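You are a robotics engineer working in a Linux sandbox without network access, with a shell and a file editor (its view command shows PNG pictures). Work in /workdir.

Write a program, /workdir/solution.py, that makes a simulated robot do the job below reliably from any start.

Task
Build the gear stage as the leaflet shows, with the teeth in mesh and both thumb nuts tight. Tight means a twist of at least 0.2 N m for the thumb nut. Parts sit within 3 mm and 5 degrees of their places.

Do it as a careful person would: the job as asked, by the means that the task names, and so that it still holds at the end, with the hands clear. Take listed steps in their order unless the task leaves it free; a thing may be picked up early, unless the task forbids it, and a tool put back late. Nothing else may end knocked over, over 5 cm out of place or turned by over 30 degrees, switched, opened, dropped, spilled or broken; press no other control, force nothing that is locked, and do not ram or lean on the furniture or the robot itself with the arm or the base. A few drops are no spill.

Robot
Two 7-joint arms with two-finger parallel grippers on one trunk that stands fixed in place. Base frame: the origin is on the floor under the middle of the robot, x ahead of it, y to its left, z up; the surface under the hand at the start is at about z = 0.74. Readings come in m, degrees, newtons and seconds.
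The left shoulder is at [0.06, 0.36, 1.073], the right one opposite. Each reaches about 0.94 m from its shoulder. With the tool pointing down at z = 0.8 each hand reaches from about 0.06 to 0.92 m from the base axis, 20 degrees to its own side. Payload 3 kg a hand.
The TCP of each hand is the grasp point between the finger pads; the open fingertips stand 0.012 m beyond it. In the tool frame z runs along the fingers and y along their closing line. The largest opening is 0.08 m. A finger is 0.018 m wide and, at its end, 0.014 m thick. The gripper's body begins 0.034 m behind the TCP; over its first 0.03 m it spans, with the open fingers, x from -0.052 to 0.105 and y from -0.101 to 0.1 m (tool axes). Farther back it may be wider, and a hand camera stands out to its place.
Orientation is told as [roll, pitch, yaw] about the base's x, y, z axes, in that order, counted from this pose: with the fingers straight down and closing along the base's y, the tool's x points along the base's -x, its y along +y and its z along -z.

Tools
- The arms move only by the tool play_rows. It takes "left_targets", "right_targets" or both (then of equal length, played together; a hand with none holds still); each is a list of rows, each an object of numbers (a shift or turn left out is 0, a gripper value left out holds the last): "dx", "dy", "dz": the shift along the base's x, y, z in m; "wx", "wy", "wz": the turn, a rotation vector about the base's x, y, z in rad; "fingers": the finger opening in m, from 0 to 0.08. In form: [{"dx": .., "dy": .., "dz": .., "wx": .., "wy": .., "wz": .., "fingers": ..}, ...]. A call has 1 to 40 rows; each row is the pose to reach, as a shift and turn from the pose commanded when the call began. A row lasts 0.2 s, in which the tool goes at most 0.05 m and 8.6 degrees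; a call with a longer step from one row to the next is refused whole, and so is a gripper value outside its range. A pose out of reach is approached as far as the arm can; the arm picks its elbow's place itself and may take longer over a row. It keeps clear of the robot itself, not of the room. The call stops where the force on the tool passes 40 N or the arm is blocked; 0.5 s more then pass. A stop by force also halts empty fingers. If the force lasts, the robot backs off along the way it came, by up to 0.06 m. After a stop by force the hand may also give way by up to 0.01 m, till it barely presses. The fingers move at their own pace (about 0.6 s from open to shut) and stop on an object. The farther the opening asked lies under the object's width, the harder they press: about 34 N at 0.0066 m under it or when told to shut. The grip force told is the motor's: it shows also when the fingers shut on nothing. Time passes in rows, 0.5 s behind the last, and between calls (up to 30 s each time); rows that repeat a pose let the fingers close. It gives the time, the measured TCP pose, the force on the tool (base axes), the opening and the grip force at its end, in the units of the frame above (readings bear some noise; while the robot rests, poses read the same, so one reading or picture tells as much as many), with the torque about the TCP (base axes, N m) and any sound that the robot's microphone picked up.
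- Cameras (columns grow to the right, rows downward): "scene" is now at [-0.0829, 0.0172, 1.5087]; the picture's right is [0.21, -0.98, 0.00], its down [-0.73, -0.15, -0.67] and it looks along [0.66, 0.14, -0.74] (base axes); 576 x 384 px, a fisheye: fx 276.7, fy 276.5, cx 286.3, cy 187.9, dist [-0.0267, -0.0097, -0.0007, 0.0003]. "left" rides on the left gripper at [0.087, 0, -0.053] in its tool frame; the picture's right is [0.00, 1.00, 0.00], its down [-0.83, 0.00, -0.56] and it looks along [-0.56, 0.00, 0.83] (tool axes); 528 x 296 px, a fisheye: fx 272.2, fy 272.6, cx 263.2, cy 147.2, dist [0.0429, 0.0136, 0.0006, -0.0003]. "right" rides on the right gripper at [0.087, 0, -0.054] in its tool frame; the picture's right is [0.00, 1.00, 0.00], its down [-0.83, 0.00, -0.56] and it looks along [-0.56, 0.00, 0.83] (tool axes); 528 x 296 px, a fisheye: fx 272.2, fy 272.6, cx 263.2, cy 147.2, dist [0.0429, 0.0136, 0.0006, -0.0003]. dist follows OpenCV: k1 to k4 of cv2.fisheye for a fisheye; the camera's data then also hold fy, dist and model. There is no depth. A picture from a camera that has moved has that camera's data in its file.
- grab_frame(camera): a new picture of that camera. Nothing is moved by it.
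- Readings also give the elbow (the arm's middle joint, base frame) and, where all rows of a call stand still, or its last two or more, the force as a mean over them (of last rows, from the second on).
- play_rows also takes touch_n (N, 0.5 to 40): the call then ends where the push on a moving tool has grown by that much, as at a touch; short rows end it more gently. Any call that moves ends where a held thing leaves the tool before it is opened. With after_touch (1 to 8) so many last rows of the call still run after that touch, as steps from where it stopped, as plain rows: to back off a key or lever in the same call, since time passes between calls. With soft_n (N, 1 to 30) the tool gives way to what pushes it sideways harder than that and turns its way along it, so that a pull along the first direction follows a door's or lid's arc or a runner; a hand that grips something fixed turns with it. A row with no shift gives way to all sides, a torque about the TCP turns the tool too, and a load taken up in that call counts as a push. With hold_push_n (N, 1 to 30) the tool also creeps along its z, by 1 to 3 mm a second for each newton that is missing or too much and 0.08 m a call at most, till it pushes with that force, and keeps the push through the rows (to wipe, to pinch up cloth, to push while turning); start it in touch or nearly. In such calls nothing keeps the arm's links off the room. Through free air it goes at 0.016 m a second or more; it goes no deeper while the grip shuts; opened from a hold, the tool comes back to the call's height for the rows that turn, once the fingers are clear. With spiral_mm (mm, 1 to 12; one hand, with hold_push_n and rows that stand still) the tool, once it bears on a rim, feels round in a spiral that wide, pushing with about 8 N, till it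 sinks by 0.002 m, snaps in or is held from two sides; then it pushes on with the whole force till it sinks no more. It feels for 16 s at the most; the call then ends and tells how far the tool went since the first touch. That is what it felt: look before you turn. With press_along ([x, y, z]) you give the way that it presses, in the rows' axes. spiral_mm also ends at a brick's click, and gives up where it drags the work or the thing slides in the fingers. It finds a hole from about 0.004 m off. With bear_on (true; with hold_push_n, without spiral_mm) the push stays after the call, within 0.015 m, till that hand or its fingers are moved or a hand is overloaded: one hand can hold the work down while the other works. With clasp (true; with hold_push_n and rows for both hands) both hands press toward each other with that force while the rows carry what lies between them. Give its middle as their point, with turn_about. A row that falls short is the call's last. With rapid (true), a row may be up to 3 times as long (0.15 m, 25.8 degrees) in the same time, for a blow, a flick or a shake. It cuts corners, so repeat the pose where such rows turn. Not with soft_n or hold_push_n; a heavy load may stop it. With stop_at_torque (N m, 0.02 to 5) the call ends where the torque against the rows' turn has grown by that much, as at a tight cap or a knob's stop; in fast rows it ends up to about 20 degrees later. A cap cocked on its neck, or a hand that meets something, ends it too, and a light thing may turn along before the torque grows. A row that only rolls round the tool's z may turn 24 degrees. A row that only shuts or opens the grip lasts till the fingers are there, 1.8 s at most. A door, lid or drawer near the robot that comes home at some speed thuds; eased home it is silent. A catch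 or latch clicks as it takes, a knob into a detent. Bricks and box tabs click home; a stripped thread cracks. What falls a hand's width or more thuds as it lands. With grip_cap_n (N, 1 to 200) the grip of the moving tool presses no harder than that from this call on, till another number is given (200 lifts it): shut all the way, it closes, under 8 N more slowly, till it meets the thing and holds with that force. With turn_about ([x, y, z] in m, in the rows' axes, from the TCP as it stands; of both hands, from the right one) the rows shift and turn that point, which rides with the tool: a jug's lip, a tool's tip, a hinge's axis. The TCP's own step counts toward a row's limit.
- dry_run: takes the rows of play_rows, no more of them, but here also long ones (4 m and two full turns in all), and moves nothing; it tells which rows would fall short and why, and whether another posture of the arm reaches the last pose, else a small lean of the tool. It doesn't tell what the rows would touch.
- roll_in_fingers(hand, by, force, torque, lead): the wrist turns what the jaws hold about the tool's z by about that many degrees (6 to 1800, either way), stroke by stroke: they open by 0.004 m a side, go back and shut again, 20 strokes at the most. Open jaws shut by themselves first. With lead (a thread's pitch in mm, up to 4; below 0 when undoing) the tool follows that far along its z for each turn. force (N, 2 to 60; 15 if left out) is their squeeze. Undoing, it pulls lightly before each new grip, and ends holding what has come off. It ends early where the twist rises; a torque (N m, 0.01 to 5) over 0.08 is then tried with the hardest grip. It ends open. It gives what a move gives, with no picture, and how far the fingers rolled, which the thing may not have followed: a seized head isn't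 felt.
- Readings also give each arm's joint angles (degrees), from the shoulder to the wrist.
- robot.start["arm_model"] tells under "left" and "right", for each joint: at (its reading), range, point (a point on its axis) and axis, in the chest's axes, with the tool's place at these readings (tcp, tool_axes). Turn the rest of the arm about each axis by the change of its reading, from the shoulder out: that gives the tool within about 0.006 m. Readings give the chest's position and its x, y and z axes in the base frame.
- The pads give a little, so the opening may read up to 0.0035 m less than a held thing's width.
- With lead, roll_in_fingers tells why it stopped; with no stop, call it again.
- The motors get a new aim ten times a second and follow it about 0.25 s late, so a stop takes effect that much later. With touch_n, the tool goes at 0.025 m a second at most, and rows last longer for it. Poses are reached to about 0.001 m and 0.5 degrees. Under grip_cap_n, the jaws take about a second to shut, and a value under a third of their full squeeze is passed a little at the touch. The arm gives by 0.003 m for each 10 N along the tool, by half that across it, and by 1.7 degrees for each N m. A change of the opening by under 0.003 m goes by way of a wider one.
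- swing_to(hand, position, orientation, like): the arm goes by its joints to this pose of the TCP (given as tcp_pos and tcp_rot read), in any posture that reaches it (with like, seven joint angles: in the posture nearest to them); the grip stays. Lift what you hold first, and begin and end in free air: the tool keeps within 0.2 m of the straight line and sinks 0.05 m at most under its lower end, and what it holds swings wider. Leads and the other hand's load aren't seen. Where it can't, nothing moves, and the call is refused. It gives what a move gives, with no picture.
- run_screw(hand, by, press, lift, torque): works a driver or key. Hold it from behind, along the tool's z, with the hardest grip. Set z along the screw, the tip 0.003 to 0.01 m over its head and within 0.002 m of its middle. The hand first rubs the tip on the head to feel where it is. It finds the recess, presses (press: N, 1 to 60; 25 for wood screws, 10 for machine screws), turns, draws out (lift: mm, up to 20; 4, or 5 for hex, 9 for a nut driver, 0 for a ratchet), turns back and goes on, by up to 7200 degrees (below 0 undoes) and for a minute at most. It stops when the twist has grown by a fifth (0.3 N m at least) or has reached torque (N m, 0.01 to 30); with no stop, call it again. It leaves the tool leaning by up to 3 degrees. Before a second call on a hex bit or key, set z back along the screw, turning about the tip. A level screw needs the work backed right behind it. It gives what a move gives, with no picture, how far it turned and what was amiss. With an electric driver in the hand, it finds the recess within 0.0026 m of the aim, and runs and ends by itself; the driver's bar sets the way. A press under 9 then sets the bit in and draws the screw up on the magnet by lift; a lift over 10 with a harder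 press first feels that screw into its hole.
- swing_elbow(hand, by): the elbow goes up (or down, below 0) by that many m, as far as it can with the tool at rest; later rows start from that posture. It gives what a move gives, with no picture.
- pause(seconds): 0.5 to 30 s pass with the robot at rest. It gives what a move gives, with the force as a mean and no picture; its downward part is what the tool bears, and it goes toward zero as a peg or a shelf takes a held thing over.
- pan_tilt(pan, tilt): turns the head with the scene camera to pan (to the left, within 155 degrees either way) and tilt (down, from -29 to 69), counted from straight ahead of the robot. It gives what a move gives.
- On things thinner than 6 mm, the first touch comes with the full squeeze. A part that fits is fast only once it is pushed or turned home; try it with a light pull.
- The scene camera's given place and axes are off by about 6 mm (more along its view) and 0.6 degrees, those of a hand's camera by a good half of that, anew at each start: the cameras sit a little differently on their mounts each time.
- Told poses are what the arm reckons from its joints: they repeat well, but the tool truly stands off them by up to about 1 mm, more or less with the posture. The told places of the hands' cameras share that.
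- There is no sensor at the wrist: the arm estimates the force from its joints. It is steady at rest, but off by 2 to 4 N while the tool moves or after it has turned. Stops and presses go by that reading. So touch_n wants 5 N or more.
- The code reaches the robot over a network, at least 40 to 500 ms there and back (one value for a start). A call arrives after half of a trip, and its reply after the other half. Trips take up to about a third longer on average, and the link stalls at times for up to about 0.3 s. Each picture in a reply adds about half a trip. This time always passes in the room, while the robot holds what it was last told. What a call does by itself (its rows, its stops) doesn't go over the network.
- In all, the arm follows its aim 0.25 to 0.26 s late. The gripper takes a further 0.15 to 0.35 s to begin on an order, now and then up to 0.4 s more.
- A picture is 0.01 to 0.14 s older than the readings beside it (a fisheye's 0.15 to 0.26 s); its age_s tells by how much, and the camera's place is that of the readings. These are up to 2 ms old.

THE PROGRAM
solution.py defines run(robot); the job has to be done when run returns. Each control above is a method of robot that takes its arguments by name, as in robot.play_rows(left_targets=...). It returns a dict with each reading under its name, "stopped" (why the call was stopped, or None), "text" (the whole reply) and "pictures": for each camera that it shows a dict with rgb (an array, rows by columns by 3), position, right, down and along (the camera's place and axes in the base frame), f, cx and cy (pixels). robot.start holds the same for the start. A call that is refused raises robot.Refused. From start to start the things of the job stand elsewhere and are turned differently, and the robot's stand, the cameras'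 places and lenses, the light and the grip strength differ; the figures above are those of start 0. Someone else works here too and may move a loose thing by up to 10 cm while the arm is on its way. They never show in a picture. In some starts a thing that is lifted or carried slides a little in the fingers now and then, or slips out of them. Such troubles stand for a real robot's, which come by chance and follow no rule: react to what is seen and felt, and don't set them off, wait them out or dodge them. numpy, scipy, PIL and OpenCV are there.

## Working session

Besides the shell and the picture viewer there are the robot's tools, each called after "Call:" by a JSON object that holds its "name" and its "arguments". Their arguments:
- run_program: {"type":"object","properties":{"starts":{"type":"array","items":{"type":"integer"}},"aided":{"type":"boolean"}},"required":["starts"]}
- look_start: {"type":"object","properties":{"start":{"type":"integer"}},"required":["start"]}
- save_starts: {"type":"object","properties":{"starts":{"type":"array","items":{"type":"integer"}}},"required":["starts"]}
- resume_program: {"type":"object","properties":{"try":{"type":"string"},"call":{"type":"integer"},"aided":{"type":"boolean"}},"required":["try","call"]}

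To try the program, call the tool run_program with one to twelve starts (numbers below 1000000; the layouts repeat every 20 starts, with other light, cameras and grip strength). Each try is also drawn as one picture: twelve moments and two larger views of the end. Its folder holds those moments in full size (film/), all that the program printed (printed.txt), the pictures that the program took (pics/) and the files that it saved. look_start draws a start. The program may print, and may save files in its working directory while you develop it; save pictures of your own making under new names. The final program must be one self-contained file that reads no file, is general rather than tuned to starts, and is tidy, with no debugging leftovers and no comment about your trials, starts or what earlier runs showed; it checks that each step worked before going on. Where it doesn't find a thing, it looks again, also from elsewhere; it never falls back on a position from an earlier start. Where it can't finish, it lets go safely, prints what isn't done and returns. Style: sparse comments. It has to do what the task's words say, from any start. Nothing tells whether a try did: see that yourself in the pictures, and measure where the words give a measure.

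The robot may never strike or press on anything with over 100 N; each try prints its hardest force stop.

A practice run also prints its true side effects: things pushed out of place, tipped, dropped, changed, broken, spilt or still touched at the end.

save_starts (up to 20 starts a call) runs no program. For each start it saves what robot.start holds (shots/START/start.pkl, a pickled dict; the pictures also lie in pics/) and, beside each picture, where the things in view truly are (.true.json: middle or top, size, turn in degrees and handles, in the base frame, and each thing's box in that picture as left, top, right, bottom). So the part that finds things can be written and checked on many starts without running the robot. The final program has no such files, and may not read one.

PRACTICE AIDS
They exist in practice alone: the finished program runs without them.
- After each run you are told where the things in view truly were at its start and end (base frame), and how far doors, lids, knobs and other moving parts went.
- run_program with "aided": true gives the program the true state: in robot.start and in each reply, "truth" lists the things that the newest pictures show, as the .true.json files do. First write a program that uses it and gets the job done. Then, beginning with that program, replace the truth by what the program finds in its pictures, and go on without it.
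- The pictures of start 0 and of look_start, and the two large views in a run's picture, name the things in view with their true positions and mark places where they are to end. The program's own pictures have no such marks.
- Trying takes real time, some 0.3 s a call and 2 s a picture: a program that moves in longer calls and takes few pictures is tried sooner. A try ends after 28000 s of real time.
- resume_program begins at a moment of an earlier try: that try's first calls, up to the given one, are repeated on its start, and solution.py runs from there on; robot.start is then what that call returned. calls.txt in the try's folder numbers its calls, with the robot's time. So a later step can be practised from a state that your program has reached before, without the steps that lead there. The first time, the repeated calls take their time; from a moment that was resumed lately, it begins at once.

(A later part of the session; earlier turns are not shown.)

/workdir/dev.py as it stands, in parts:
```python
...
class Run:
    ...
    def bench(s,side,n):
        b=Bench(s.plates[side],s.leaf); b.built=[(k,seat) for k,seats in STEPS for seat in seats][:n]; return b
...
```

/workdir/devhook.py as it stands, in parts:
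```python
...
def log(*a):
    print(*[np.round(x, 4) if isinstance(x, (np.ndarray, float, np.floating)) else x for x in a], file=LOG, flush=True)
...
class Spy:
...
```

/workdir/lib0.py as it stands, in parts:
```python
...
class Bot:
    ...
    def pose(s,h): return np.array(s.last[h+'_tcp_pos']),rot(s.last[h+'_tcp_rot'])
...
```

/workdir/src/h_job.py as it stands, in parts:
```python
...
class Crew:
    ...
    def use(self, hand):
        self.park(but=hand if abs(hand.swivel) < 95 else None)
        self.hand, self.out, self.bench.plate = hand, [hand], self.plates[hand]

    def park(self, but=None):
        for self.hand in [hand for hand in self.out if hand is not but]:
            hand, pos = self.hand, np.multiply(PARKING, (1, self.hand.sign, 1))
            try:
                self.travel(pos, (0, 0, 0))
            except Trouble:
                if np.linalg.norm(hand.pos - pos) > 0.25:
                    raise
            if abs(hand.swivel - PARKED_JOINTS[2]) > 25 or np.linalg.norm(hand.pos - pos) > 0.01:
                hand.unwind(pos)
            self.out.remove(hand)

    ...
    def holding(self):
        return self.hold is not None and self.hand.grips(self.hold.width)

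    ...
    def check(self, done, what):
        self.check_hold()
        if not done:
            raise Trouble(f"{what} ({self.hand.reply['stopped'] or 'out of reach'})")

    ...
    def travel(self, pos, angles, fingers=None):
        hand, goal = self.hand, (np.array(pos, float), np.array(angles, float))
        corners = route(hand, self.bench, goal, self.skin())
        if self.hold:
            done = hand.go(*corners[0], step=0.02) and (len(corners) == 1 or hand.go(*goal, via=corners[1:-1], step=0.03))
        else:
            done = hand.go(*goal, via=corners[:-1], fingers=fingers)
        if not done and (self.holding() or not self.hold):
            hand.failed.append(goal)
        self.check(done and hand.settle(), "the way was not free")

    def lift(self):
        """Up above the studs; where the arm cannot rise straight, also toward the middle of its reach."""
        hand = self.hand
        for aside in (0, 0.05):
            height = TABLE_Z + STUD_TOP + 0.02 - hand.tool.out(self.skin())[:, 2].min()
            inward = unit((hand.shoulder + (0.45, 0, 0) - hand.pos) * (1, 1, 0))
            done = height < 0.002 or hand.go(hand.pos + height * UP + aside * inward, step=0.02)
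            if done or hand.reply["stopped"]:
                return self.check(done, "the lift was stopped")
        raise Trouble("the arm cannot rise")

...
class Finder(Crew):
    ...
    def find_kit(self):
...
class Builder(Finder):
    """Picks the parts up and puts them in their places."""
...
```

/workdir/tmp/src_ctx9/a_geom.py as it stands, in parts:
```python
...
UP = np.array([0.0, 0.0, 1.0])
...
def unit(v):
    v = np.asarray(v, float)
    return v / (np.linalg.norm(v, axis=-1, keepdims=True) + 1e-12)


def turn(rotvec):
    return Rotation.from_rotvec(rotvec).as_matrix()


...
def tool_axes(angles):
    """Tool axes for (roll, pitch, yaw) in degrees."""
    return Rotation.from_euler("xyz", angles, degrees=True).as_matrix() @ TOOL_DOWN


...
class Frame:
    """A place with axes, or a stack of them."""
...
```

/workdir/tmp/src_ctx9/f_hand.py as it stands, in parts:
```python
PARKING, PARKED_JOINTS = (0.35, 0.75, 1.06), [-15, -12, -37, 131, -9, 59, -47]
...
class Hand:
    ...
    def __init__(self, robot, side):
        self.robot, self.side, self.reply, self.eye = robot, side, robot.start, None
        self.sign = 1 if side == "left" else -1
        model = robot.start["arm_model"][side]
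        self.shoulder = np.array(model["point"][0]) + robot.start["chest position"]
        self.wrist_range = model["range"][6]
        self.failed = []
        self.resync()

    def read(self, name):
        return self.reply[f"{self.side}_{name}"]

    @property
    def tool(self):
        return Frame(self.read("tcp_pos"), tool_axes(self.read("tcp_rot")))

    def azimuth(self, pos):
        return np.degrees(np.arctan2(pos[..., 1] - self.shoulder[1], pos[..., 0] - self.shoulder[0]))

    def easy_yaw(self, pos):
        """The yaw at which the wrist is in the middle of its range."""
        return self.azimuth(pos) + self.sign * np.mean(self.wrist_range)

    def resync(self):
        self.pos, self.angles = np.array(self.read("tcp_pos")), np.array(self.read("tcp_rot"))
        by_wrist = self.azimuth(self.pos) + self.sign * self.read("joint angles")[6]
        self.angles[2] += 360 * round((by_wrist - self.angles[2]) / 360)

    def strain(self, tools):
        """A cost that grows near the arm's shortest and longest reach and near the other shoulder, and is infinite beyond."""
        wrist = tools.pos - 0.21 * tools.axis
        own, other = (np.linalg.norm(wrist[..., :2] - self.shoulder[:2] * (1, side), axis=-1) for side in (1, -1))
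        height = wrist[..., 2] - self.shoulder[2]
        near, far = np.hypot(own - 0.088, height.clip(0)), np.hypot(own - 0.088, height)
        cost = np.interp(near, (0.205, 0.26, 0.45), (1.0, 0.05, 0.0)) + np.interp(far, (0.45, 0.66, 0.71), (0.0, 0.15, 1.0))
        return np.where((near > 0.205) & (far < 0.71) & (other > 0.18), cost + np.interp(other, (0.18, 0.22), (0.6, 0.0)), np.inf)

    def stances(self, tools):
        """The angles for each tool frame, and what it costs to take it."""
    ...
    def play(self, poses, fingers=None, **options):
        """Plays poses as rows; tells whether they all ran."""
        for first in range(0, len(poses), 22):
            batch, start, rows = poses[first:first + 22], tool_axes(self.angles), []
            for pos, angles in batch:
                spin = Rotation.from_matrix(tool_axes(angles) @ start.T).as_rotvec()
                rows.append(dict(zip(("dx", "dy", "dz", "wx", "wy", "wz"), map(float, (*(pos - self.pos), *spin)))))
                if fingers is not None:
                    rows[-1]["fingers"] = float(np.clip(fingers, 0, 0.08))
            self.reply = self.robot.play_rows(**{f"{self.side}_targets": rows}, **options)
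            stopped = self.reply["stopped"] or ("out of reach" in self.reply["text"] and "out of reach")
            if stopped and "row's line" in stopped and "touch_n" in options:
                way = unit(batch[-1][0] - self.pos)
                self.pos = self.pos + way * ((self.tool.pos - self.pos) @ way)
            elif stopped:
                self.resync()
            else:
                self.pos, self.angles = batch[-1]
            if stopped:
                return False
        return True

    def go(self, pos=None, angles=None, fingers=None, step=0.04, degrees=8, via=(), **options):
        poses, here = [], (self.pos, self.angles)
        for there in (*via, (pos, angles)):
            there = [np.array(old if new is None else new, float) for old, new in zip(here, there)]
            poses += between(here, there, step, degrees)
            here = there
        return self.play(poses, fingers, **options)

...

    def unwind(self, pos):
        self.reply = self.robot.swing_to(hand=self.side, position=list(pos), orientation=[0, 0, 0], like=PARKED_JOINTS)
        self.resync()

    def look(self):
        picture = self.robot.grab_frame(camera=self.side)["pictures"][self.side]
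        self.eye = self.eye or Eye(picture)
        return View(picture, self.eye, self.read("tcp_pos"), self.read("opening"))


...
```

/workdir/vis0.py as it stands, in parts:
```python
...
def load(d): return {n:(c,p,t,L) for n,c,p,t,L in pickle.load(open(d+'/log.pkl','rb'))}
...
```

```bash
cd /workdir; cat > tmp/q6.py <<'E'
import pickle, numpy as np, glob, sys
for f in ['runs/033_start116/log.pkl','runs/030_start108/log.pkl','runs/036_start119/log.pkl','runs/038_start139/log.pkl','runs/033_start112/log.pkl']:
    P, M = pickle.load(open(f,'rb'))
    print(f)
    for p in P:
        r, s = p[4], p[1]
        if r[s+'_joint angles'][5] < 15:
            print('  ', p[0], s, r[s+'_tcp_pos'], r[s+'_tcp_rot'], r[s+'_joint angles'])
E
python3 tmp/q6.py; grep -B3 -A3 "out of reach" runs/036_start121/log.txt | cut -c1-330; grep -B3 -A3 "out of reach" runs/029_start101/log.txt | cut -c1-330
```

```text
runs/033_start116/log.pkl
   321 left [0.3926, 0.1189, 0.8791] [0.1, -22.0, 0.0] [-42.8, -16.6, 89.1, 164.1, 10.5, 1.3, 38.0]
   436 left [0.3921, 0.1199, 0.8782] [0.0, -21.8, -0.4] [-37.0, -5.6, 68.2, 159.5, -57.5, 7.1, 87.8]
runs/030_start108/log.pkl
   366 right [0.3946, -0.0795, 0.8785] [0.0, -21.9, 0.2] [86.0, 2.1, -49.8, 154.0, -59.5, 12.9, 93.3]
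   473 right [0.3944, -0.0794, 0.8784] [0.0, -21.8, -0.3] [130.9, 19.2, -79.9, 158.6, 16.7, 4.8, 37.7]
runs/036_start119/log.pkl
   356 right [0.4418, -0.1309, 0.8784] [0.2, -22.1, 0.0] [22.8, 3.0, 2.1, 152.5, -65.6, 10.0, 88.6]
   469 right [0.4426, -0.1303, 0.8784] [0.0, -22.1, 0.1] [50.6, 3.2, -25.2, 152.8, -62.6, 9.0, 86.4]
runs/038_start139/log.pkl
   455 right [0.4433, -0.1295, 0.8782] [-0.1, -22.1, 0.1] [93.6, 6.8, -66.9, 154.5, -50.5, 5.0, 77.6]
   499 right [0.4438, -0.1292, 0.8785] [0.0, -22.4, -0.2] [28.4, 3.2, -3.1, 152.1, -65.3, 10.2, 88.8]
runs/033_start112/log.pkl
   351 left [0.2926, 0.0208, 0.8791] [-0.1, -21.9, -0.1] [-22.2, -22.6, 90.4, 160.8, 11.2, 11.2, 58.9]
   #174 t287 l  [0.3067, -0.3741, 0.7998] [-0.3, -16.9, -1.0] 0.0367 [-2.5, -1.4, -1.7] q3 30.5 ez 1.145 
   #175 t290 l {'touch_n': 8} [0.3062, -0.3749, 0.7703] [-0.2, -16.9, -1.0] 0.0367 [0.1, 0.3, 1.7] q3 29.2 ez 1.1251 
   #176 t291 l  [0.3058, -0.375, 0.7703] [-0.2, -16.9, -1.0] 0.0223 [-0.2, 1.1, 3.0] q3 29.2 ez 1.1252 
   #177 t294 l  [0.3062, -0.3743, 0.8403] [-0.2, -16.9, -1.0] 0.0223 [-0.1, 0.8, 0.6] q3 30.8 ez 1.1691 left hand out of reach, approached as far as the arm can: row 5 (row 5: the arm would meet the other arm; short by 0.018 m and 0.0 degrees)
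TROUBLE output gear the way was not free (out of reach)
   #178 t296 l  [0.3062, -0.3741, 0.8541] [0.0, -17.0, -1.2] 0.0223 [2.1, -1.1, 0.5] q3 61.9 ez 1.1299 left hand out of reach, approached as far as the arm can: row 2 (row 2: the arm would meet the other arm; short by 0.014 m and 0.0 degrees)
   #179 t297 l  [0.3199, -0.3256, 0.8835] [0.0, -16.9, -1.2] 0.0223 [0.1, 1.4, -0.6] q3 63.9 ez 1.175 
   #180 t299 l  [0.4152, -0.2815, 0.833] [0.0, 0.0, -29.7] 0.0223 [1.8, -1.1, 1.0] q3 68.5 ez 1.12 
   #181 t300 l  [0.4162, -0.2804, 0.8333] [-0.1, 0.1, -30.1] 0.0223 [1.5, -0.2, 1.1] q3 68.6 ez 1.1202 
   #164 t284 l  [0.3071, -0.3729, 0.8013] [-0.1, -16.9, 0.9] 0.0374 [-1.3, -2.0, 5.8] q3 34.7 ez 1.1401 
   #165 t287 l {'touch_n': 8} [0.3073, -0.373, 0.7711] [-0.1, -16.9, 0.9] 0.0374 [2.0, -1.2, 0.0] q3 33.2 ez 1.1211 
   #166 t288 l  [0.3072, -0.3729, 0.7712] [-0.1, -16.9, 0.9] 0.022 [1.4, -0.1, -0.7] q3 33.2 ez 1.1211 
   #167 t291 l  [0.307, -0.3731, 0.8412] [-0.1, -16.9, 0.9] 0.022 [2.0, -1.1, -2.3] q3 36.9 ez 1.162 left hand out of reach, approached as far as the arm can: row 5 (row 5: the arm would meet the other arm; short by 0.018 m and 0.0 degrees)
TROUBLE output gear the way was not free (out of reach)
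   #168 t292 l  [0.3069, -0.3732, 0.841] [-0.1, -16.9, 0.9] 0.022 [1.4, -0.3, -1.8] q3 36.9 ez 1.162 left hand out of reach, approached as far as the arm can: row 1 (row 1: the arm would meet the other arm; short by 0.014 m and 0.0 degrees)
   #169 t293 l  [0.3203, -0.3252, 0.8829] [-0.1, -16.8, 0.9] 0.022 [0.4, -0.7, -1.9] q3 39.0 ez 1.2239 
   #170 t295 l  [0.4157, -0.2798, 0.8323] [0.1, -0.3, -29.7] 0.022 [1.1, -0.4, -1.9] q3 47.0 ez 1.1739 
   #171 t296 l  [0.4169, -0.2798, 0.7885] [0.2, -0.4, -29.7] 0.022 [0.0, 0.5, -2.3] q3 44.2 ez 1.1508 
```

```bash
cd /workdir; python3 - <<'E'
import re
p='src/f_hand.py'; s=open(p).read()
old='''    def unwind(self, pos):
        self.reply = self.robot.swing_to(hand=self.side, position=list(pos), orientation=[0, 0, 0], like=PARKED_JOINTS)
        self.resync()
'''
new='''    @property
    def flipped(self):
        """Whether the wrist has turned over, as it may where the fingers point along the forearm."""
        return abs(self.read("joint angles")[4]) > 110

    def unwind(self, pos, joints):
        self.reply = self.robot.swing_to(hand=self.side, position=list(pos), orientation=[0, 0, 0], like=joints)
        self.resync()

    def unflip(self):
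        """Swings the whole arm up about the shoulder, which asks nothing of the wrist, and turns the wrist back in free air."""
        arm, heading = self.pos - self.shoulder, -self.sign * float(self.azimuth(self.pos))
        swings = turn(np.outer(np.radians(np.arange(0, 60, 3)), unit(np.cross(arm, UP))))
        tools = Frame(self.shoulder + swings @ arm, swings @ tool_axes(self.angles))
        self.play([pose for pose in zip(tools.pos, self.stances(tools)[0]) if pose[0][2] < 1.0])
        if self.pos[2] > 0.94:
            self.unwind((*self.pos[:2], 1.06), [heading, 0, 0, 130, 0, 50, heading])
        return not self.flipped
'''
assert old in s; s=s.replace(old,new); open(p,'w').write(s)
p='src/h_job.py'; s=open(p).read()
s=s.replace("hand.unwind(pos)","hand.unwind(pos, PARKED_JOINTS)")
old='''            if done or hand.reply["stopped"]:
                return self.check(done, "the lift was stopped")'''
new='''            if hand.flipped:
                done = hand.unflip()
            if done or hand.reply["stopped"]:
                return self.check(done, "the lift was stopped")'''
assert old in s; s=s.replace(old,new); open(p,'w').write(s)
E
cat d_nonuts.py; cat build.sh
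cat > d_wrist.py <<'E'


def flip_build(s):
    s.find_kit()
    s.bench.loose = []
    def J(h, tag): log(tag, h.side, h.read('tcp_pos'), h.read('tcp_rot'), h.read('joint angles'), 'FLIPPED' if h.flipped else '')
    cases = [((0.2936, 0.06, 0.83), -30, (0.39, 0.22, 0.83), 20), ((0.30, 0.10, 0.85), -35, (0.40, 0.36, 0.85), 0),
             ((0.36, 0.18, 0.83), -38, (0.36, 0.45, 0.80), 10), ((0.33, 0.50, 0.80), -38, (0.36, 0.25, 0.83), 0)]
    for hand in s.hands[::-1]:
        s.use(hand)
        for a, pa, b, pb in cases:
            a, b = np.multiply(a, (1, hand.sign, 1)), np.multiply(b, (1, hand.sign, 1))
            log('CASE', a, pa, b, pb)
            hand.go(np.append(a[:2], 0.95), (0, 0, 0), fingers=0.02, via=[(np.append(hand.pos[:2], 0.98), None)]); J(hand, 'over')
            hand.go(a + 0.03 * UP, (0, pa, 0)); J(hand, 'a')
            hand.go(b + 0.03 * UP, (0, pb, 0), step=0.03); J(hand, 'b')
            try:
                s.lift()
            except (Trouble, s.robot.Refused) as t:
                log('TROUBLE', t)
            J(hand, 'lifted')
    s.undone = []
Builder.build = flip_build
E
./build.sh d_wrist.py && python3 -c "import solution" ; rm -f log.txt
```

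```text
def screw(s, seat, height):
    pass
Builder.screw = screw
_seated = Builder.seated
Builder.seated = lambda s, part: part.kind == 'nut' or _seated(s, part)
#!/bin/bash
cd /workdir; cat src/*.py > solution.py; [ "$1" = final ] || cat devhook.py $@ >> solution.py; python3 -c "import ast;ast.parse(open('solution.py').read())"; python3 -m pyflakes solution.py 2>/dev/null | head; wc -l solution.py
1992 solution.py
```

Call:
{"name": "run_program", "arguments": {"starts": [134], "aided": true}}

```text
start 134: the program ran to its end; ended at 96 s after 39 calls; force stops 0; side effects: none; picture: runs/039_start134/film.png
truly, at the start (base frame, m): axle pin middle [0.54, 0.14, 0.778], turned -90.0 degrees; axle pin middle [0.54, 0.19, 0.778], turned -90.0 degrees; axle pin middle [0.54, 0.24, 0.778], turned -90.0 degrees; brass pinion middle [0.464, -0.205, 0.754], turned 115.0 degrees; double gear middle [0.298, 0.089, 0.756], turned 118.0 degrees; output gear middle [0.442, -0.369, 0.756], turned -46.0 degrees; short spacer middle [0.317, -0.185, 0.754], turned 66.0 degrees; short spacer middle [0.587, -0.128, 0.754], turned -44.0 degrees; long spacer middle [0.419, 0.322, 0.751], turned -85.0 degrees; bridge bar middle [0.535, -0.03, 0.765], turned -90.0 degrees; thumb nut middle [0.591, -0.328, 0.757], turned 125.0 degrees; thumb nut middle [0.316, -0.014, 0.757], turned 28.0 degrees; gear stage leaflet middle [0.777, 0.014, 0.873], turned -106.0 degrees; gear plate middle [0.405, -0.03, 0.79], turned -90.0 degrees; gear kit board middle [0.455, -0.03, 0.754], turned -90.0 degrees
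truly, at the end (base frame, m): axle pin middle [0.54, 0.14, 0.778], turned -90.0 degrees; axle pin middle [0.54, 0.19, 0.778], turned -90.0 degrees; axle pin middle [0.54, 0.24, 0.778], turned -90.0 degrees; brass pinion middle [0.464, -0.205, 0.754], turned 115.0 degrees; double gear middle [0.298, 0.089, 0.756], turned 118.0 degrees; output gear middle [0.442, -0.369, 0.756], turned -46.0 degrees; short spacer middle [0.317, -0.185, 0.754], turned 66.0 degrees; short spacer middle [0.587, -0.128, 0.754], turned -44.0 degrees; long spacer middle [0.419, 0.322, 0.751], turned -85.0 degrees; bridge bar middle [0.535, -0.03, 0.765], turned -90.0 degrees; thumb nut middle [0.591, -0.328, 0.757], turned 125.0 degrees; thumb nut middle [0.316, -0.014, 0.757], turned 28.0 degrees
The gear stage is built.
t 96 calls 39 pics 2 cpu 2 mem 188
```

```bash
cd /workdir; cut -c1-260 runs/039_start134/log.txt | grep -v "^   #[0-9]* t[0-9]* [lr]  .*ez [0-9.]* $"
```

```text
   #3 pic 0 left
   #4 pic 1 right
LOCATE 1.1613 [ 0.4061 -0.0305  0.74  ] -0.7869 cpu 1.2
LOCATE 0.7692 [0.6829 0.041  0.74  ] -16.5106 cpu 0.5
CASE [ 0.2936 -0.06    0.83  ] -30 [ 0.39 -0.22  0.83] 20
over right [0.2938, -0.0596, 0.9495] [0.0, -0.1, 0.1] [23.5, -19.9, 30.6, 157.4, 15.2, 40.9, 40.9] 
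a right [0.294, -0.0597, 0.86] [-0.1, -29.7, -0.1] [-26.2, -27.0, 89.4, 167.2, -21.7, 0.2, 87.9] 
b right [0.3902, -0.2186, 0.8599] [0.0, 20.0, 0.0] [0.9, 1.8, 19.8, 150.8, 8.7, 46.6, 13.7] 
lifted right [0.3898, -0.2197, 0.8666] [0.0, 20.0, 0.0] [0.8, 0.6, 19.7, 150.8, 9.0, 47.7, 13.4] 
CASE [ 0.3  -0.1   0.85] -35 [ 0.4  -0.36  0.85] 0
over right [0.3001, -0.0997, 0.95] [-0.1, 0.0, -0.2] [15.2, -26.7, 35.5, 161.4, 22.4, 43.2, 31.2] 
a right [0.2997, -0.1, 0.8797] [0.1, -35.3, -0.2] [-16.9, -33.2, 96.5, 173.2, 36.0, -3.3, 46.5] 
b right [0.3996, -0.3601, 0.8798] [0.0, 0.0, 0.2] [-51.1, -20.2, 59.8, 165.1, 36.2, 30.5, -25.4] 
lifted right [0.3996, -0.3601, 0.8798] [0.0, 0.0, 0.2] [-51.1, -20.2, 59.8, 165.1, 36.2, 30.5, -25.4] 
CASE [ 0.36 -0.18  0.83] -38 [ 0.36 -0.45  0.8 ] 10
over right [0.3594, -0.1798, 0.9493] [-0.3, 0.1, 0.0] [-26.7, -44.6, 63.1, 159.3, 48.5, 56.4, -4.3] 
a right [0.3602, -0.1803, 0.8602] [0.2, -38.2, -0.1] [-36.4, -51.4, 109.7, 161.0, 130.8, 12.3, -45.8] FLIPPED
b right [0.3596, -0.4496, 0.8296] [0.2, 10.1, 0.0] [-95.3, -38.4, 95.2, 160.5, 58.7, 45.9, -55.4] 
lifted right [0.3597, -0.4495, 0.8664] [0.0, 9.8, -0.1] [-85.8, -41.8, 83.1, 161.4, 53.9, 52.5, -53.1] 
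CASE [ 0.33 -0.5   0.8 ] -38 [ 0.36 -0.25  0.83] 0
over right [0.3304, -0.4994, 0.9505] [0.0, 0.3, 0.0] [-76.1, -51.9, 56.7, 166.7, 49.2, 60.1, -63.1] 
   #18 t40 r  [0.331, -0.5, 0.8987] [0.1, -16.2, 0.0] 0.0203 [1.4, 1.2, -0.5] q3 75.2 ez 1.23 right hand out of reach, approached as far as the arm can: row 3 (row 3: joint 4 at its end (1 is at the shoulder); short by 0.021 m and 7.0 degrees)
a right [0.331, -0.5, 0.8987] [0.1, -16.2, 0.0] [-84.0, -64.1, 75.2, 173.8, 90.1, 63.4, -85.1] 
   #19 t41 r  [0.3334, -0.4928, 0.8959] [0.2, -15.2, 0.0] 0.0203 [0.8, 0.0, 0.5] q3 77.8 ez 1.2031 right hand out of reach, approached as far as the arm can: row 1 (row 1: joint 4 at its end (1 is at the shoulder); short by 0.02 m and 1.0 degrees)
b right [0.3334, -0.4928, 0.8959] [0.2, -15.2, 0.0] [-84.0, -68.8, 77.8, 173.6, 91.6, 68.0, -83.0] 
lifted right [0.3334, -0.4928, 0.8959] [0.2, -15.2, 0.0] [-84.0, -68.8, 77.8, 173.6, 91.6, 68.0, -83.0] 
   #22 t51 r {'hand': 'right', 'position': [np.float64(0.35), np.float64(-0.75), np.float64(1.06)], 'orientation': [0, 0, 0], 'like': [-15, -12, -37, 131, -9, 59, -47]} [0.3502, -0.7498, 1.0595] [-0.2, -0.1, -0.2] 0.0203 [1.2, 0.8, -0.6] q3 -35.9 ez 1.396 
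CASE [0.2936 0.06   0.83  ] -30 [0.39 0.22 0.83] 20
over left [0.2946, 0.0612, 0.9498] [0.0, -0.1, 0.1] [93.2, -23.6, -44.3, 157.0, -24.3, 43.0, 69.7] 
a left [0.2929, 0.0601, 0.8605] [0.0, -30.2, 0.0] [-25.3, -35.2, 107.7, 163.7, 54.9, 3.8, 31.9] 
b left [0.3901, 0.2199, 0.8603] [0.1, 20.2, 0.2] [-78.6, -10.6, 101.2, 150.0, 23.2, 49.8, 2.7] 
lifted left [0.3898, 0.2199, 0.8658] [0.1, 20.0, 0.3] [-74.2, -8.9, 96.4, 150.2, 20.8, 49.9, 4.6] 
CASE [0.3  0.1  0.85] -35 [0.4  0.36 0.85] 0
over left [0.3006, 0.1004, 0.9497] [0.1, 0.0, 0.1] [-14.7, -48.9, 66.7, 158.1, 52.9, 60.1, 8.7] 
a left [0.3009, 0.1003, 0.8804] [-0.2, -35.0, 0.0] [-14.0, -53.7, 104.5, 165.7, 86.7, 16.5, 9.8] 
b left [0.4002, 0.3595, 0.8802] [-0.1, -0.2, 0.0] [-65.5, -36.5, 78.0, 162.4, 58.4, 43.1, -40.1] 
lifted left [0.4002, 0.3595, 0.8802] [-0.1, -0.2, 0.0] [-65.5, -36.5, 78.0, 162.4, 58.4, 43.1, -40.1] 
CASE [0.36 0.18 0.83] -38 [0.36 0.45 0.8 ] 10
over left [0.3604, 0.1801, 0.9498] [0.0, 0.0, -0.1] [-35.2, -58.5, 70.2, 157.7, 59.9, 68.1, -12.7] 
a left [0.3606, 0.1804, 0.8599] [0.0, -38.1, 0.1] [-27.1, -69.2, 111.2, 165.5, 121.0, 28.0, -23.4] FLIPPED
b left [0.3599, 0.4501, 0.8298] [-0.3, 10.3, -0.1] [-92.9, -67.4, 96.0, 158.0, 76.5, 71.2, -65.4] 
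lifted left [0.36, 0.4501, 0.8666] [-0.1, 10.0, 0.0] [-89.3, -68.0, 88.2, 158.8, 70.5, 74.4, -63.8] 
CASE [0.33 0.5  0.8 ] -38 [0.36 0.25 0.83] 0
over left [0.33, 0.5002, 0.9508] [-0.1, -0.1, 0.3] [-87.6, -69.5, 67.0, 164.8, 62.8, 76.2, -73.0] 
   #35 t86 l  [0.3314, 0.501, 0.8978] [0.0, -16.3, 0.1] 0.0205 [0.2, -1.0, -1.1] q3 74.7 ez 1.2419 left hand out of reach, approached as far as the arm can: row 3 (row 3: joint 4 at its end (1 is at the shoulder); short by 0.019 m and 6.0 degrees)
a left [0.3314, 0.501, 0.8978] [0.0, -16.3, 0.1] [-83.6, -61.8, 74.7, 173.7, 89.8, 61.0, -85.2] 
   #36 t88 l  [0.333, 0.4942, 0.8964] [0.0, -15.8, 0.2] 0.0205 [0.4, -1.4, -1.2] q3 75.5 ez 1.2369 left hand out of reach, approached as far as the arm can: row 1 (row 1: joint 4 at its end (1 is at the shoulder); short by 0.022 m and 1.0 degrees)
b left [0.333, 0.4942, 0.8964] [0.0, -15.8, 0.2] [-82.3, -62.6, 75.5, 173.8, 89.9, 61.4, -83.5] 
lifted left [0.333, 0.4942, 0.8964] [0.0, -15.8, 0.2] [-82.3, -62.6, 75.5, 173.8, 89.9, 61.4, -83.5] 
   #39 t96 l {'hand': 'left', 'position': [np.float64(0.35), np.float64(0.75), np.float64(1.06)], 'orientation': [0, 0, 0], 'like': [-15, -12, -37, 131, -9, 59, -47]} [0.35, 0.7497, 1.06] [-0.1, -0.1, 0.2] 0.0205 [1.0, 0.5, -0.2] q3 -36.3 ez 1.396 
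```

```bash
cd /workdir; python3 - <<'E'
p='src/f_hand.py'; s=open(p).read()
a=s.index('    @property\n    def flipped'); b=s.index('    def look(self)')
new='''    @property
    def jammed(self):
        """Whether move after move falls short, or the wrist has turned over, as it may where the fingers point along the forearm."""
        return self.stalls > 2 or abs(self.read("joint angles")[4]) > 110

    def unwind(self, pos, joints):
        self.reply = self.robot.swing_to(hand=self.side, position=list(pos), orientation=[0, 0, 0], like=joints)
        self.resync()
        self.stalls = 0

    def unjam(self):
        """Swings the whole arm up about the shoulder, which asks nothing of the other joints, and there takes a plain posture."""
        arm, heading = self.pos - self.shoulder, -self.sign * float(self.azimuth(self.pos))
        swings = turn(np.outer(np.radians(np.arange(0, 60, 3)), unit(np.cross(arm, UP))))
        tools = Frame(self.shoulder + swings @ arm, swings @ tool_axes(self.angles))
        self.play([pose for pose in zip(tools.pos, self.stances(tools)[0]) if pose[0][2] < 1.0])
        if self.pos[2] > 0.94:
            self.unwind(self.shoulder + 0.43 * unit(arm * (1, 1, 0)), [heading, 0, 0, 130, 0, 50, heading])
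        return not self.jammed

'''
s=s[:a]+new+s[b:]
s=s.replace("        self.failed = []\n","        self.failed, self.stalls = [], 0\n")
old='''            if stopped:
                return False
        return True
'''
new='''            if stopped:
                self.stalls += not self.reply["stopped"]
                return False
        return True
'''
assert old in s; s=s.replace(old,new)
open(p,'w').write(s)
p='src/h_job.py'; s=open(p).read()
s=s.replace('''            if hand.flipped:
                done = hand.unflip()
''','''            if hand.jammed:
                done = hand.unjam()
''')
old='''        if not done and (self.holding() or not self.hold):
            hand.failed.append(goal)
'''
new='''        if done:
            hand.stalls = 0
        elif self.holding() or not self.hold:
            hand.failed.append(goal)
'''
assert old in s; s=s.replace(old,new)
open(p,'w').write(s)
E
grep -n "arm_model" dev.py d_*.py tmp/*.py | head -5
cat > d_wrist2.py <<'E'


def run(robot):
    r = Spy(robot)
    if 'arm_model' not in robot.start:
        robot.start['arm_model'] = {s: dict(point=[[0.06, 0.36 * g, 0.0]], range=[[-209.0, 119.0]] * 7) for s, g in (('left', 1), ('right', -1))}
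    s = Builder(r)
    s.hand = h = s.hands[1]
    def J(tag): log(tag, h.side, h.read('tcp_pos'), h.read('tcp_rot'), h.read('joint angles'), 'JAMMED' if h.jammed else '')
    J('start')
    try:
        s.lift()
    except Exception:
        log(traceback.format_exc())
    J('lifted')
    h.go((0.39, -0.22, 0.87), (0, 30, 0)); J('moved')
E
./build.sh d_wrist2.py
```

```text
tmp/j134.py:8:print(st['arm_model'])
1989 solution.py
```

Call:
{"name": "resume_program", "arguments": {"try": "038_start134", "call": 526, "aided": true}}

```text
start 134: the program ran to its end; ended at 1016 s after 2 calls; force stops 0; side effects: none; picture: runs/040_start134/film.png
truly, at the start (base frame, m): axle pin middle [0.54, 0.14, 0.778], turned -90.0 degrees; axle pin middle [0.54, 0.19, 0.778], turned -90.0 degrees; axle pin middle [0.54, 0.24, 0.778], turned -90.0 degrees; brass pinion middle [0.464, -0.205, 0.754], turned 115.0 degrees; double gear middle [0.298, 0.089, 0.756], turned 118.0 degrees; output gear middle [0.442, -0.369, 0.756], turned -46.0 degrees; short spacer middle [0.317, -0.185, 0.754], turned 66.0 degrees; short spacer middle [0.587, -0.128, 0.754], turned -44.0 degrees; long spacer middle [0.419, 0.322, 0.751], turned -85.0 degrees; bridge bar middle [0.535, -0.03, 0.765], turned -90.0 degrees; thumb nut middle [0.591, -0.328, 0.757], turned 125.0 degrees; thumb nut middle [0.316, -0.014, 0.757], turned 28.0 degrees; gear stage leaflet middle [0.777, 0.014, 0.873], turned -106.0 degrees; gear plate middle [0.405, -0.03, 0.79], turned -90.0 degrees; gear kit board middle [0.455, -0.03, 0.754], turned -90.0 degrees
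truly, at the end (base frame, m): axle pin middle [0.405, 0.014, 0.792], turned -87.0 degrees; axle pin middle [0.405, -0.032, 0.792], turned -123.0 degrees; axle pin middle [0.405, -0.073, 0.792], turned -112.0 degrees; brass pinion middle [0.412, 0.004, 0.793], turned 3.0 degrees; double gear middle [0.405, -0.032, 0.791], turned 131.0 degrees; output gear middle [0.405, -0.074, 0.809], turned -150.0 degrees; short spacer middle [0.405, -0.073, 0.782], turned -67.0 degrees; long spacer middle [0.383, 0.012, 0.774], turned 133.0 degrees; bridge bar middle [0.535, -0.03, 0.765], turned -90.0 degrees; thumb nut middle [0.445, -0.168, 0.757], turned 140.0 degrees; thumb nut middle [0.306, -0.061, 0.753], turned 94.0 degrees; gear plate middle [0.405, -0.03, 0.79], turned -90.0 degrees; gear kit board middle [0.455, -0.03, 0.754], turned -90.0 degrees; gear stage leaflet middle [0.777, 0.014, 0.873], turned -106.0 degrees
```

```bash
cd /workdir; cut -c1-330 runs/040_start134/log.txt; cat runs/040_start134/printed.txt | tail
```

```text
start right [0.4181, -0.2707, 0.8458] [-0.1, 44.0, -0.5] [-108.4, -39.3, 118.3, 128.4, 34.7, 85.3, -18.2] 
   #1 t1014 r  [0.4173, -0.2705, 0.8676] [-0.1, 43.9, -0.4] 0.0 [1.6, -1.4, 2.6] q3 115.1 ez 1.3058 
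lifted right [0.4173, -0.2705, 0.8676] [-0.1, 43.9, -0.4] [-105.8, -36.6, 115.1, 128.9, 32.5, 86.9, -17.0] 
   #2 t1016 r  [0.3896, -0.2206, 0.8701] [-0.2, 30.1, -0.2] 0.0 [0.9, -2.3, 3.7] q3 102.8 ez 1.347 
moved right [0.3896, -0.2206, 0.8701] [-0.2, 30.1, -0.2] [-82.4, -26.8, 102.8, 141.9, 35.7, 69.7, -9.1] 
```

```bash
cd /workdir; cat > d_wrist.py <<'E'


def flip_build(s):
    s.find_kit()
    s.bench.loose = []
    def J(h, tag): log(tag, h.side, h.read('tcp_pos'), h.read('tcp_rot'), h.read('joint angles'), 'JAMMED' if h.jammed else '')
    cases = [((0.36, 0.2, 0.80), -12, -150), ((0.40, 0.42, 0.79), -12, 150), ((0.30, 0.12, 0.80), -15, -140), ((0.33, 0.50, 0.80), -38, None)]
    for hand in s.hands[::-1]:
        s.use(hand)
        for a, pa, q5 in cases:
            a = np.multiply(a, (1, hand.sign, 1))
            log('CASE', a, pa, q5)
            try:
                hand.go(np.append(a[:2], 0.95), (0, 0, 0), fingers=0.02, via=[(np.append(hand.pos[:2], 0.98), None)]); J(hand, 'over')
                if q5:
                    az = -hand.sign * float(hand.azimuth(a))
                    hand.reply = s.robot.swing_to(hand=hand.side, position=[a[0], a[1], 0.92], orientation=[0, pa, 0], like=[az, 0, 0, 155, q5, -20, az - q5 - (360 if q5 < 0 else 0)])
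                    hand.resync(); J(hand, 'swung')
                hand.go(a, (0, pa, hand.angles[2])); J(hand, 'a')
                for k in range(4):
                    try:
                        s.travel((0.42, 0.2 * hand.sign, 0.88), (0, 25, 0)); J(hand, 'there')
                        s.lift(); J(hand, 'lifted')
                        break
                    except Trouble as t:
                        log('TROUBLE', t); J(hand, 'short')
                        s.lift(); J(hand, 'lifted')
            except (Trouble, s.robot.Refused) as t:
                log('FAIL', t)
    s.undone = []
Builder.build = flip_build
E
./build.sh d_wrist.py
```

```text
2004 solution.py
```

Call:
{"name": "run_program", "arguments": {"starts": [134], "aided": true}}

```text
start 134: the program ran to its end; ended at 202 s after 66 calls; force stops 0; side effects: none; picture: runs/041_start134/film.png
truly, at the start (base frame, m): axle pin middle [0.54, 0.14, 0.778], turned -90.0 degrees; axle pin middle [0.54, 0.19, 0.778], turned -90.0 degrees; axle pin middle [0.54, 0.24, 0.778], turned -90.0 degrees; brass pinion middle [0.464, -0.205, 0.754], turned 115.0 degrees; double gear middle [0.298, 0.089, 0.756], turned 118.0 degrees; output gear middle [0.442, -0.369, 0.756], turned -46.0 degrees; short spacer middle [0.317, -0.185, 0.754], turned 66.0 degrees; short spacer middle [0.587, -0.128, 0.754], turned -44.0 degrees; long spacer middle [0.419, 0.322, 0.751], turned -85.0 degrees; bridge bar middle [0.535, -0.03, 0.765], turned -90.0 degrees; thumb nut middle [0.591, -0.328, 0.757], turned 125.0 degrees; thumb nut middle [0.316, -0.014, 0.757], turned 28.0 degrees; gear stage leaflet middle [0.777, 0.014, 0.873], turned -106.0 degrees; gear plate middle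 [0.405, -0.03, 0.79], turned -90.0 degrees; gear kit board middle [0.455, -0.03, 0.754], turned -90.0 degrees
truly, at the end (base frame, m): axle pin middle [0.54, 0.14, 0.778], turned -90.0 degrees; axle pin middle [0.54, 0.19, 0.778], turned -90.0 degrees; axle pin middle [0.54, 0.24, 0.778], turned -90.0 degrees; brass pinion middle [0.464, -0.205, 0.754], turned 115.0 degrees; double gear middle [0.298, 0.089, 0.756], turned 118.0 degrees; output gear middle [0.442, -0.369, 0.756], turned -46.0 degrees; short spacer middle [0.317, -0.185, 0.754], turned 66.0 degrees; short spacer middle [0.587, -0.128, 0.754], turned -44.0 degrees; long spacer middle [0.419, 0.322, 0.751], turned -85.0 degrees; bridge bar middle [0.535, -0.03, 0.765], turned -90.0 degrees; thumb nut middle [0.591, -0.328, 0.757], turned 125.0 degrees; thumb nut middle [0.316, -0.014, 0.757], turned 28.0 degrees
The gear stage is built.
t 202 calls 66 pics 2 cpu 3 mem 188
```

```bash
cd /workdir; sed 's/np.float64//g' runs/041_start134/log.txt | grep -v "^   #[0-9]* t[0-9]* [lr]  .*ez [0-9.]* $" | sed "s/{'hand.*like'/{like/; s/hand out of reach, approached as far as the arm can//" | cut -c1-230
```

```text
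   #3 pic 0 left
   #4 pic 1 right
LOCATE 1.1605 [ 0.4061 -0.0305  0.74  ] -0.7866 cpu 1.2
LOCATE 0.7692 [0.6829 0.041  0.74  ] -16.5085 cpu 0.5
CASE [ 0.36 -0.2   0.8 ] -12 -150
over right [0.3601, -0.1996, 0.9504] [-0.1, 0.0, 0.2] [14.5, -26.1, 15.5, 164.4, 10.0, 41.5, 20.7] 
   #7 t19 r {like: [28.072486935852954, 0, 0, 155, -150, -20, -181.92751306414704]} [0.3604, -0.2001, 0.9198] [0.1, -12.2, -0.2] 0.0203 [0.8, 0.3, -0.1] q3 82.3 ez 1.3681 
swung right [0.3604, -0.2001, 0.9198] [0.1, -12.2, -0.2] [-63.1, -23.3, 82.3, 144.4, -142.8, -32.3, -189.6] JAMMED
a right [0.3588, -0.1995, 0.8005] [-0.2, -11.8, -0.1] [-116.0, -19.5, 135.9, 148.2, -126.2, -10.9, -209.5] JAMMED
   #10 t30 r  [0.3984, -0.1998, 0.8617] [-0.5, 12.7, 121.6] 0.0203 [-2.4, -0.3, -3.0] q3 129.1 ez 1.3278 right : row 13 (row 13: joint 5, 6 at its end (1 is at the shoulder); short by 0.002 m and 6.0 degrees)
TROUBLE the way was not free (out of reach)
short right [0.3984, -0.1998, 0.8617] [-0.5, 12.7, 121.6] [-103.0, -27.8, 129.1, 128.7, -164.1, -32.9, 74.7] JAMMED
   #13 t38 r {like: [25.33307377443826, 0, 0, 130, 0, 50, 25.33307377443826]} [0.4485, -0.1756, 1.073] [0.0, 0.1, 0.2] 0.0203 [0.5, 2.1, -1.7] q3 1.3 ez 1.3978 
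lifted right [0.4485, -0.1756, 1.073] [0.0, 0.1, 0.2] [24.0, -20.3, 1.3, 139.9, 0.5, 60.5, 24.8] 
there right [0.4197, -0.2007, 0.8798] [0.1, 24.7, 0.0] [22.6, 5.8, -1.9, 140.9, 10.4, 57.1, 13.1] 
lifted right [0.4197, -0.2007, 0.8798] [0.1, 24.7, 0.0] [22.6, 5.8, -1.9, 140.9, 10.4, 57.1, 13.1] 
CASE [ 0.4  -0.42  0.79] -12 150
over right [0.3999, -0.4202, 0.9497] [0.1, -0.3, -0.1] [6.1, -25.6, -18.2, 163.8, -11.7, 41.0, -1.6] 
   #17 t48 r {like: [-10.007979801441337, 0, 0, 155, 150, -20, -160.00797980144134]} [0.4001, -0.4204, 0.9199] [0.0, -12.1, 0.2] 0.0203 [1.6, 0.9, -2.4] q3 79.0 ez 1.1541 
swung right [0.4001, -0.4204, 0.9199] [0.0, -12.1, 0.2] [-76.3, -77.9, 79.0, 165.2, 87.3, 75.6, -64.0] 
a right [0.3997, -0.4195, 0.79] [0.0, -12.1, 0.2] [-84.8, -75.7, 107.3, 161.7, 114.0, 66.6, -70.9] JAMMED
there right [0.4198, -0.1999, 0.8801] [-0.3, 25.0, -0.4] [-75.8, -68.9, 91.5, 134.6, 64.0, 96.5, -26.8] 
lifted right [0.4198, -0.1999, 0.8801] [-0.3, 25.0, -0.4] [-75.8, -68.9, 91.5, 134.6, 64.0, 96.5, -26.8] 
CASE [ 0.3  -0.12  0.8 ] -15 -140
over right [0.3, -0.1191, 0.9501] [-0.1, -0.2, -0.4] [-27.7, -83.4, 73.7, 157.7, 72.4, 89.8, -6.0] 
   #21 t61 r {like: [45.0, 0, 0, 155, -140, -20, -175.0]} [0.2996, -0.1199, 0.9199] [0.1, -15.2, 0.1] 0.0203 [0.6, 0.3, -1.1] q3 86.9 ez 1.3701 
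swung right [0.2996, -0.1199, 0.9199] [0.1, -15.2, 0.1] [-43.2, -20.7, 86.9, 142.1, -159.3, -29.4, -151.9] JAMMED
a right [0.3005, -0.1202, 0.7999] [-0.4, -14.9, 0.1] [-85.1, -24.7, 127.8, 145.0, -137.6, -12.1, -174.0] JAMMED
   #23 t66 r  [0.3235, -0.1362, 0.8564] [1.3, -6.0, -70.7] 0.0203 [-1.5, -0.7, -1.0] q3 137.6 ez 1.3429 right : row 13 (row 13: joint 5, 6 at its end (1 is at the shoulder); short by 0.004 m and 7.0 degrees)
TROUBLE the way was not free (out of reach)
short right [0.3235, -0.1362, 0.8564] [1.3, -6.0, -70.7] [-98.8, -22.0, 137.6, 133.0, -163.9, -32.4, -82.4] JAMMED
   #24 t68 r  [0.3236, -0.136, 0.8599] [1.3, -6.0, -70.6] 0.0203 [-0.8, -1.6, -0.5] q3 137.0 ez 1.345 right : row 1 (row 1: joint 5, 6 at its end (1 is at the shoulder); short by 0.006 m and 0.0 degrees)
   #26 t75 r {like: [40.35696444369037, 0, 0, 130, 0, 50, 40.35696444369037]} [0.3876, -0.0812, 1.0726] [-0.1, 0.0, -0.1] 0.0203 [0.2, 1.1, 1.5] q3 1.5 ez 1.398 
lifted right [0.3876, -0.0812, 1.0726] [-0.1, 0.0, -0.1] [38.9, -20.3, 1.5, 140.0, 0.5, 60.4, 40.1] 
there right [0.4198, -0.2003, 0.88] [0.2, 25.2, 0.3] [31.2, 6.2, -10.6, 140.4, 11.5, 57.9, 11.9] 
lifted right [0.4198, -0.2003, 0.88] [0.2, 25.2, 0.3] [31.2, 6.2, -10.6, 140.4, 11.5, 57.9, 11.9] 
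CASE [ 0.33 -0.5   0.8 ] -38 None
over right [0.3297, -0.5, 0.9504] [0.5, 0.1, 0.3] [0.6, -38.2, -34.1, 169.2, -27.3, 47.6, -8.3] 
a right [0.3298, -0.5, 0.8] [-0.5, -38.3, 0.8] [-116.7, -29.8, 101.6, 171.9, 139.2, 50.8, -142.5] JAMMED
   #30 t89 r  [0.3838, -0.3186, 0.8789] [-0.1, -0.1, 0.0] 0.0203 [-0.8, 1.0, -1.8] q3 40.8 ez 1.3648 right : row 7 (row 7: joint 5, 6 at its end (1 is at the shoulder); short by 0.006 m and 1.0 degrees)
TROUBLE the way was not free (out of reach)
short right [0.3838, -0.3186, 0.8789] [-0.1, -0.1, 0.0] [-28.5, 13.7, 40.8, 137.7, 163.4, -32.9, -154.4] JAMMED
   #32 t97 r {like: [7.286118123751008, 0, 0, 130, 0, 50, 7.286118123751008]} [0.4863, -0.3059, 1.0728] [0.1, -0.2, 0.2] 0.0203 [1.1, 2.1, -1.4] q3 0.4 ez 1.3979 
lifted right [0.4863, -0.3059, 1.0728] [0.1, -0.2, 0.2] [6.8, -20.6, 0.4, 140.2, 0.3, 60.1, 6.8] 
there right [0.4199, -0.1996, 0.8805] [-0.4, 24.9, -0.1] [13.3, 6.0, 7.5, 140.5, 9.0, 57.4, 14.5] 
lifted right [0.4199, -0.1996, 0.8805] [-0.4, 24.9, -0.1] [13.3, 6.0, 7.5, 140.5, 9.0, 57.4, 14.5] 
CASE [0.36 0.2  0.8 ] -12 -150
over left [0.3594, 0.2011, 0.9502] [0.1, 0.1, 0.1] [27.0, -25.6, 1.1, 164.7, 0.7, 41.0, 27.6] 
   #36 t113 l {like: [28.072486935852954, 0, 0, 155, -150, -20, -181.92751306414704]} [0.36, 0.1999, 0.9194] [0.1, -12.0, 0.1] 0.0205 [0.5, -0.8, -0.5] q3 83.0 ez 1.368 
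swung left [0.36, 0.1999, 0.9194] [0.1, -12.0, 0.1] [-63.4, -23.1, 83.0, 144.1, -143.6, -32.3, -188.6] JAMMED
a left [0.3596, 0.2003, 0.8007] [0.2, -12.1, 0.1] [-116.2, -19.3, 136.0, 148.5, -126.0, -10.4, -209.8] JAMMED
   #39 t124 l  [0.399, 0.2004, 0.8618] [0.5, 12.5, -122.4] 0.0205 [4.4, -4.7, -3.4] q3 129.3 ez 1.329 left : row 13 (row 13: joint 5, 6 at its end (1 is at the shoulder); short by 0.002 m and 7.0 degrees)
TROUBLE the way was not free (out of reach)
short left [0.399, 0.2004, 0.8618] [0.5, 12.5, -122.4] [-103.4, -27.5, 129.3, 128.8, -164.1, -32.7, 73.6] JAMMED
   #42 t132 l {like: [25.210890248894167, 0, 0, 130, 0, 50, 25.210890248894167]} [0.4486, 0.1769, 1.0727] [0.0, 0.0, 0.0] 0.0205 [0.8, -0.2, -1.5] q3 1.5 ez 1.398 
lifted left [0.4486, 0.1769, 1.0727] [0.0, 0.0, 0.0] [23.6, -20.4, 1.5, 140.1, 0.6, 60.3, 24.7] 
there left [0.4205, 0.1998, 0.8797] [0.0, 25.1, -0.2] [22.4, 6.1, -1.6, 140.4, 10.3, 57.6, 13.1] 
lifted left [0.4205, 0.1998, 0.8797] [0.0, 25.1, -0.2] [22.4, 6.1, -1.6, 140.4, 10.3, 57.6, 13.1] 
CASE [0.4  0.42 0.79] -12 150
over left [0.3998, 0.42, 0.95] [-0.1, 0.2, 0.1] [5.8, -25.3, -17.8, 163.5, -11.2, 41.5, -1.8] 
   #46 t141 l {like: [-10.007979801441337, 0, 0, 155, 150, -20, -160.00797980144134]} [0.3998, 0.4203, 0.9198] [-0.1, -12.2, 0.1] 0.0205 [-0.4, -0.2, -0.4] q3 79.0 ez 1.1551 
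swung left [0.3998, 0.4203, 0.9198] [-0.1, -12.2, 0.1] [-76.1, -77.9, 79.0, 165.3, 87.4, 75.5, -63.7] 
a left [0.3997, 0.4198, 0.7903] [0.2, -11.8, 0.0] [-84.8, -75.6, 107.2, 161.5, 113.5, 66.4, -70.4] JAMMED
there left [0.4202, 0.1997, 0.8801] [0.4, 25.2, 0.2] [-76.0, -68.6, 91.7, 134.4, 63.6, 96.3, -26.8] 
lifted left [0.4202, 0.1997, 0.8801] [0.4, 25.2, 0.2] [-76.0, -68.6, 91.7, 134.4, 63.6, 96.3, -26.8] 
CASE [0.3  0.12 0.8 ] -15 -140
over left [0.3008, 0.1199, 0.9505] [-0.1, 0.1, 0.0] [-28.1, -83.1, 73.6, 157.6, 72.4, 90.0, -6.7] 
   #50 t154 l {like: [45.0, 0, 0, 155, -140, -20, -175.0]} [0.3001, 0.1202, 0.92] [0.1, -15.0, -0.1] 0.0205 [0.2, -2.1, -0.9] q3 87.2 ez 1.3701 
swung left [0.3001, 0.1202, 0.92] [0.1, -15.0, -0.1] [-43.8, -20.8, 87.2, 141.9, -159.2, -29.8, -152.1] JAMMED
a left [0.3, 0.1193, 0.8002] [0.2, -15.1, -0.1] [-85.1, -24.4, 128.2, 145.1, -138.4, -11.7, -172.9] JAMMED
   #53 t164 l  [0.3784, 0.1727, 0.8623] [1.0, 10.8, -123.2] 0.0205 [3.8, -4.7, -4.4] q3 129.8 ez 1.333 left : row 13 (row 13: joint 5, 6 at its end (1 is at the shoulder); short by 0.002 m and 4.0 degrees)
TROUBLE the way was not free (out of reach)
short left [0.3784, 0.1727, 0.8623] [1.0, 10.8, -123.2] [-99.5, -26.3, 129.8, 129.8, -163.1, -32.9, 76.1] JAMMED
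   #56 t173 l {like: [30.466331322868005, 0, 0, 130, 0, 50, 30.466331322868005]} [0.4308, 0.1422, 1.0728] [0.2, -0.2, 0.0] 0.0205 [0.8, -1.7, -0.9] q3 1.3 ez 1.398 
lifted left [0.4308, 0.1422, 1.0728] [0.2, -0.2, 0.0] [29.2, -20.4, 1.3, 140.0, 0.2, 60.3, 30.3] 
there left [0.4198, 0.2001, 0.8804] [-0.3, 25.2, -0.1] [25.7, 6.0, -5.1, 140.5, 11.1, 57.8, 12.6] 
lifted left [0.4198, 0.2001, 0.8804] [-0.3, 25.2, -0.1] [25.7, 6.0, -5.1, 140.5, 11.1, 57.8, 12.6] 
CASE [0.33 0.5  0.8 ] -38 None
over left [0.3293, 0.4995, 0.9497] [-0.3, 0.0, 0.1] [-3.9, -36.8, -28.7, 169.8, -23.1, 46.1, -10.9] 
a left [0.3295, 0.5, 0.8005] [-0.1, -37.9, -0.1] [-115.7, -31.5, 101.5, 172.1, 138.7, 51.7, -140.0] JAMMED
   #60 t186 l  [0.3842, 0.3176, 0.8793] [-0.1, -0.3, -0.1] 0.0205 [0.3, -0.8, -1.5] q3 41.5 ez 1.366 left : row 7 (row 7: joint 5, 6 at its end (1 is at the shoulder); short by 0.006 m and 2.0 degrees)
TROUBLE the way was not free (out of reach)
short left [0.3842, 0.3176, 0.8793] [-0.1, -0.3, -0.1] [-29.2, 13.6, 41.5, 137.8, 163.4, -32.7, -154.5] JAMMED
   #62 t194 l {like: [7.451051028860944, 0, 0, 130, 0, 50, 7.451051028860944]} [0.486, 0.3042, 1.0732] [-0.1, 0.0, 0.2] 0.0205 [1.1, -0.5, -1.3] q3 0.0 ez 1.398 
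lifted left [0.486, 0.3042, 1.0732] [-0.1, 0.0, 0.2] [7.4, -20.5, 0.0, 140.0, 0.2, 60.4, 7.6] 
there left [0.4205, 0.1999, 0.8797] [0.1, 25.1, -0.1] [13.8, 6.2, 6.9, 140.5, 9.2, 57.4, 14.0] 
lifted left [0.4205, 0.1999, 0.8797] [0.1, 25.1, -0.1] [13.8, 6.2, 6.9, 140.5, 9.2, 57.4, 14.0] 
```

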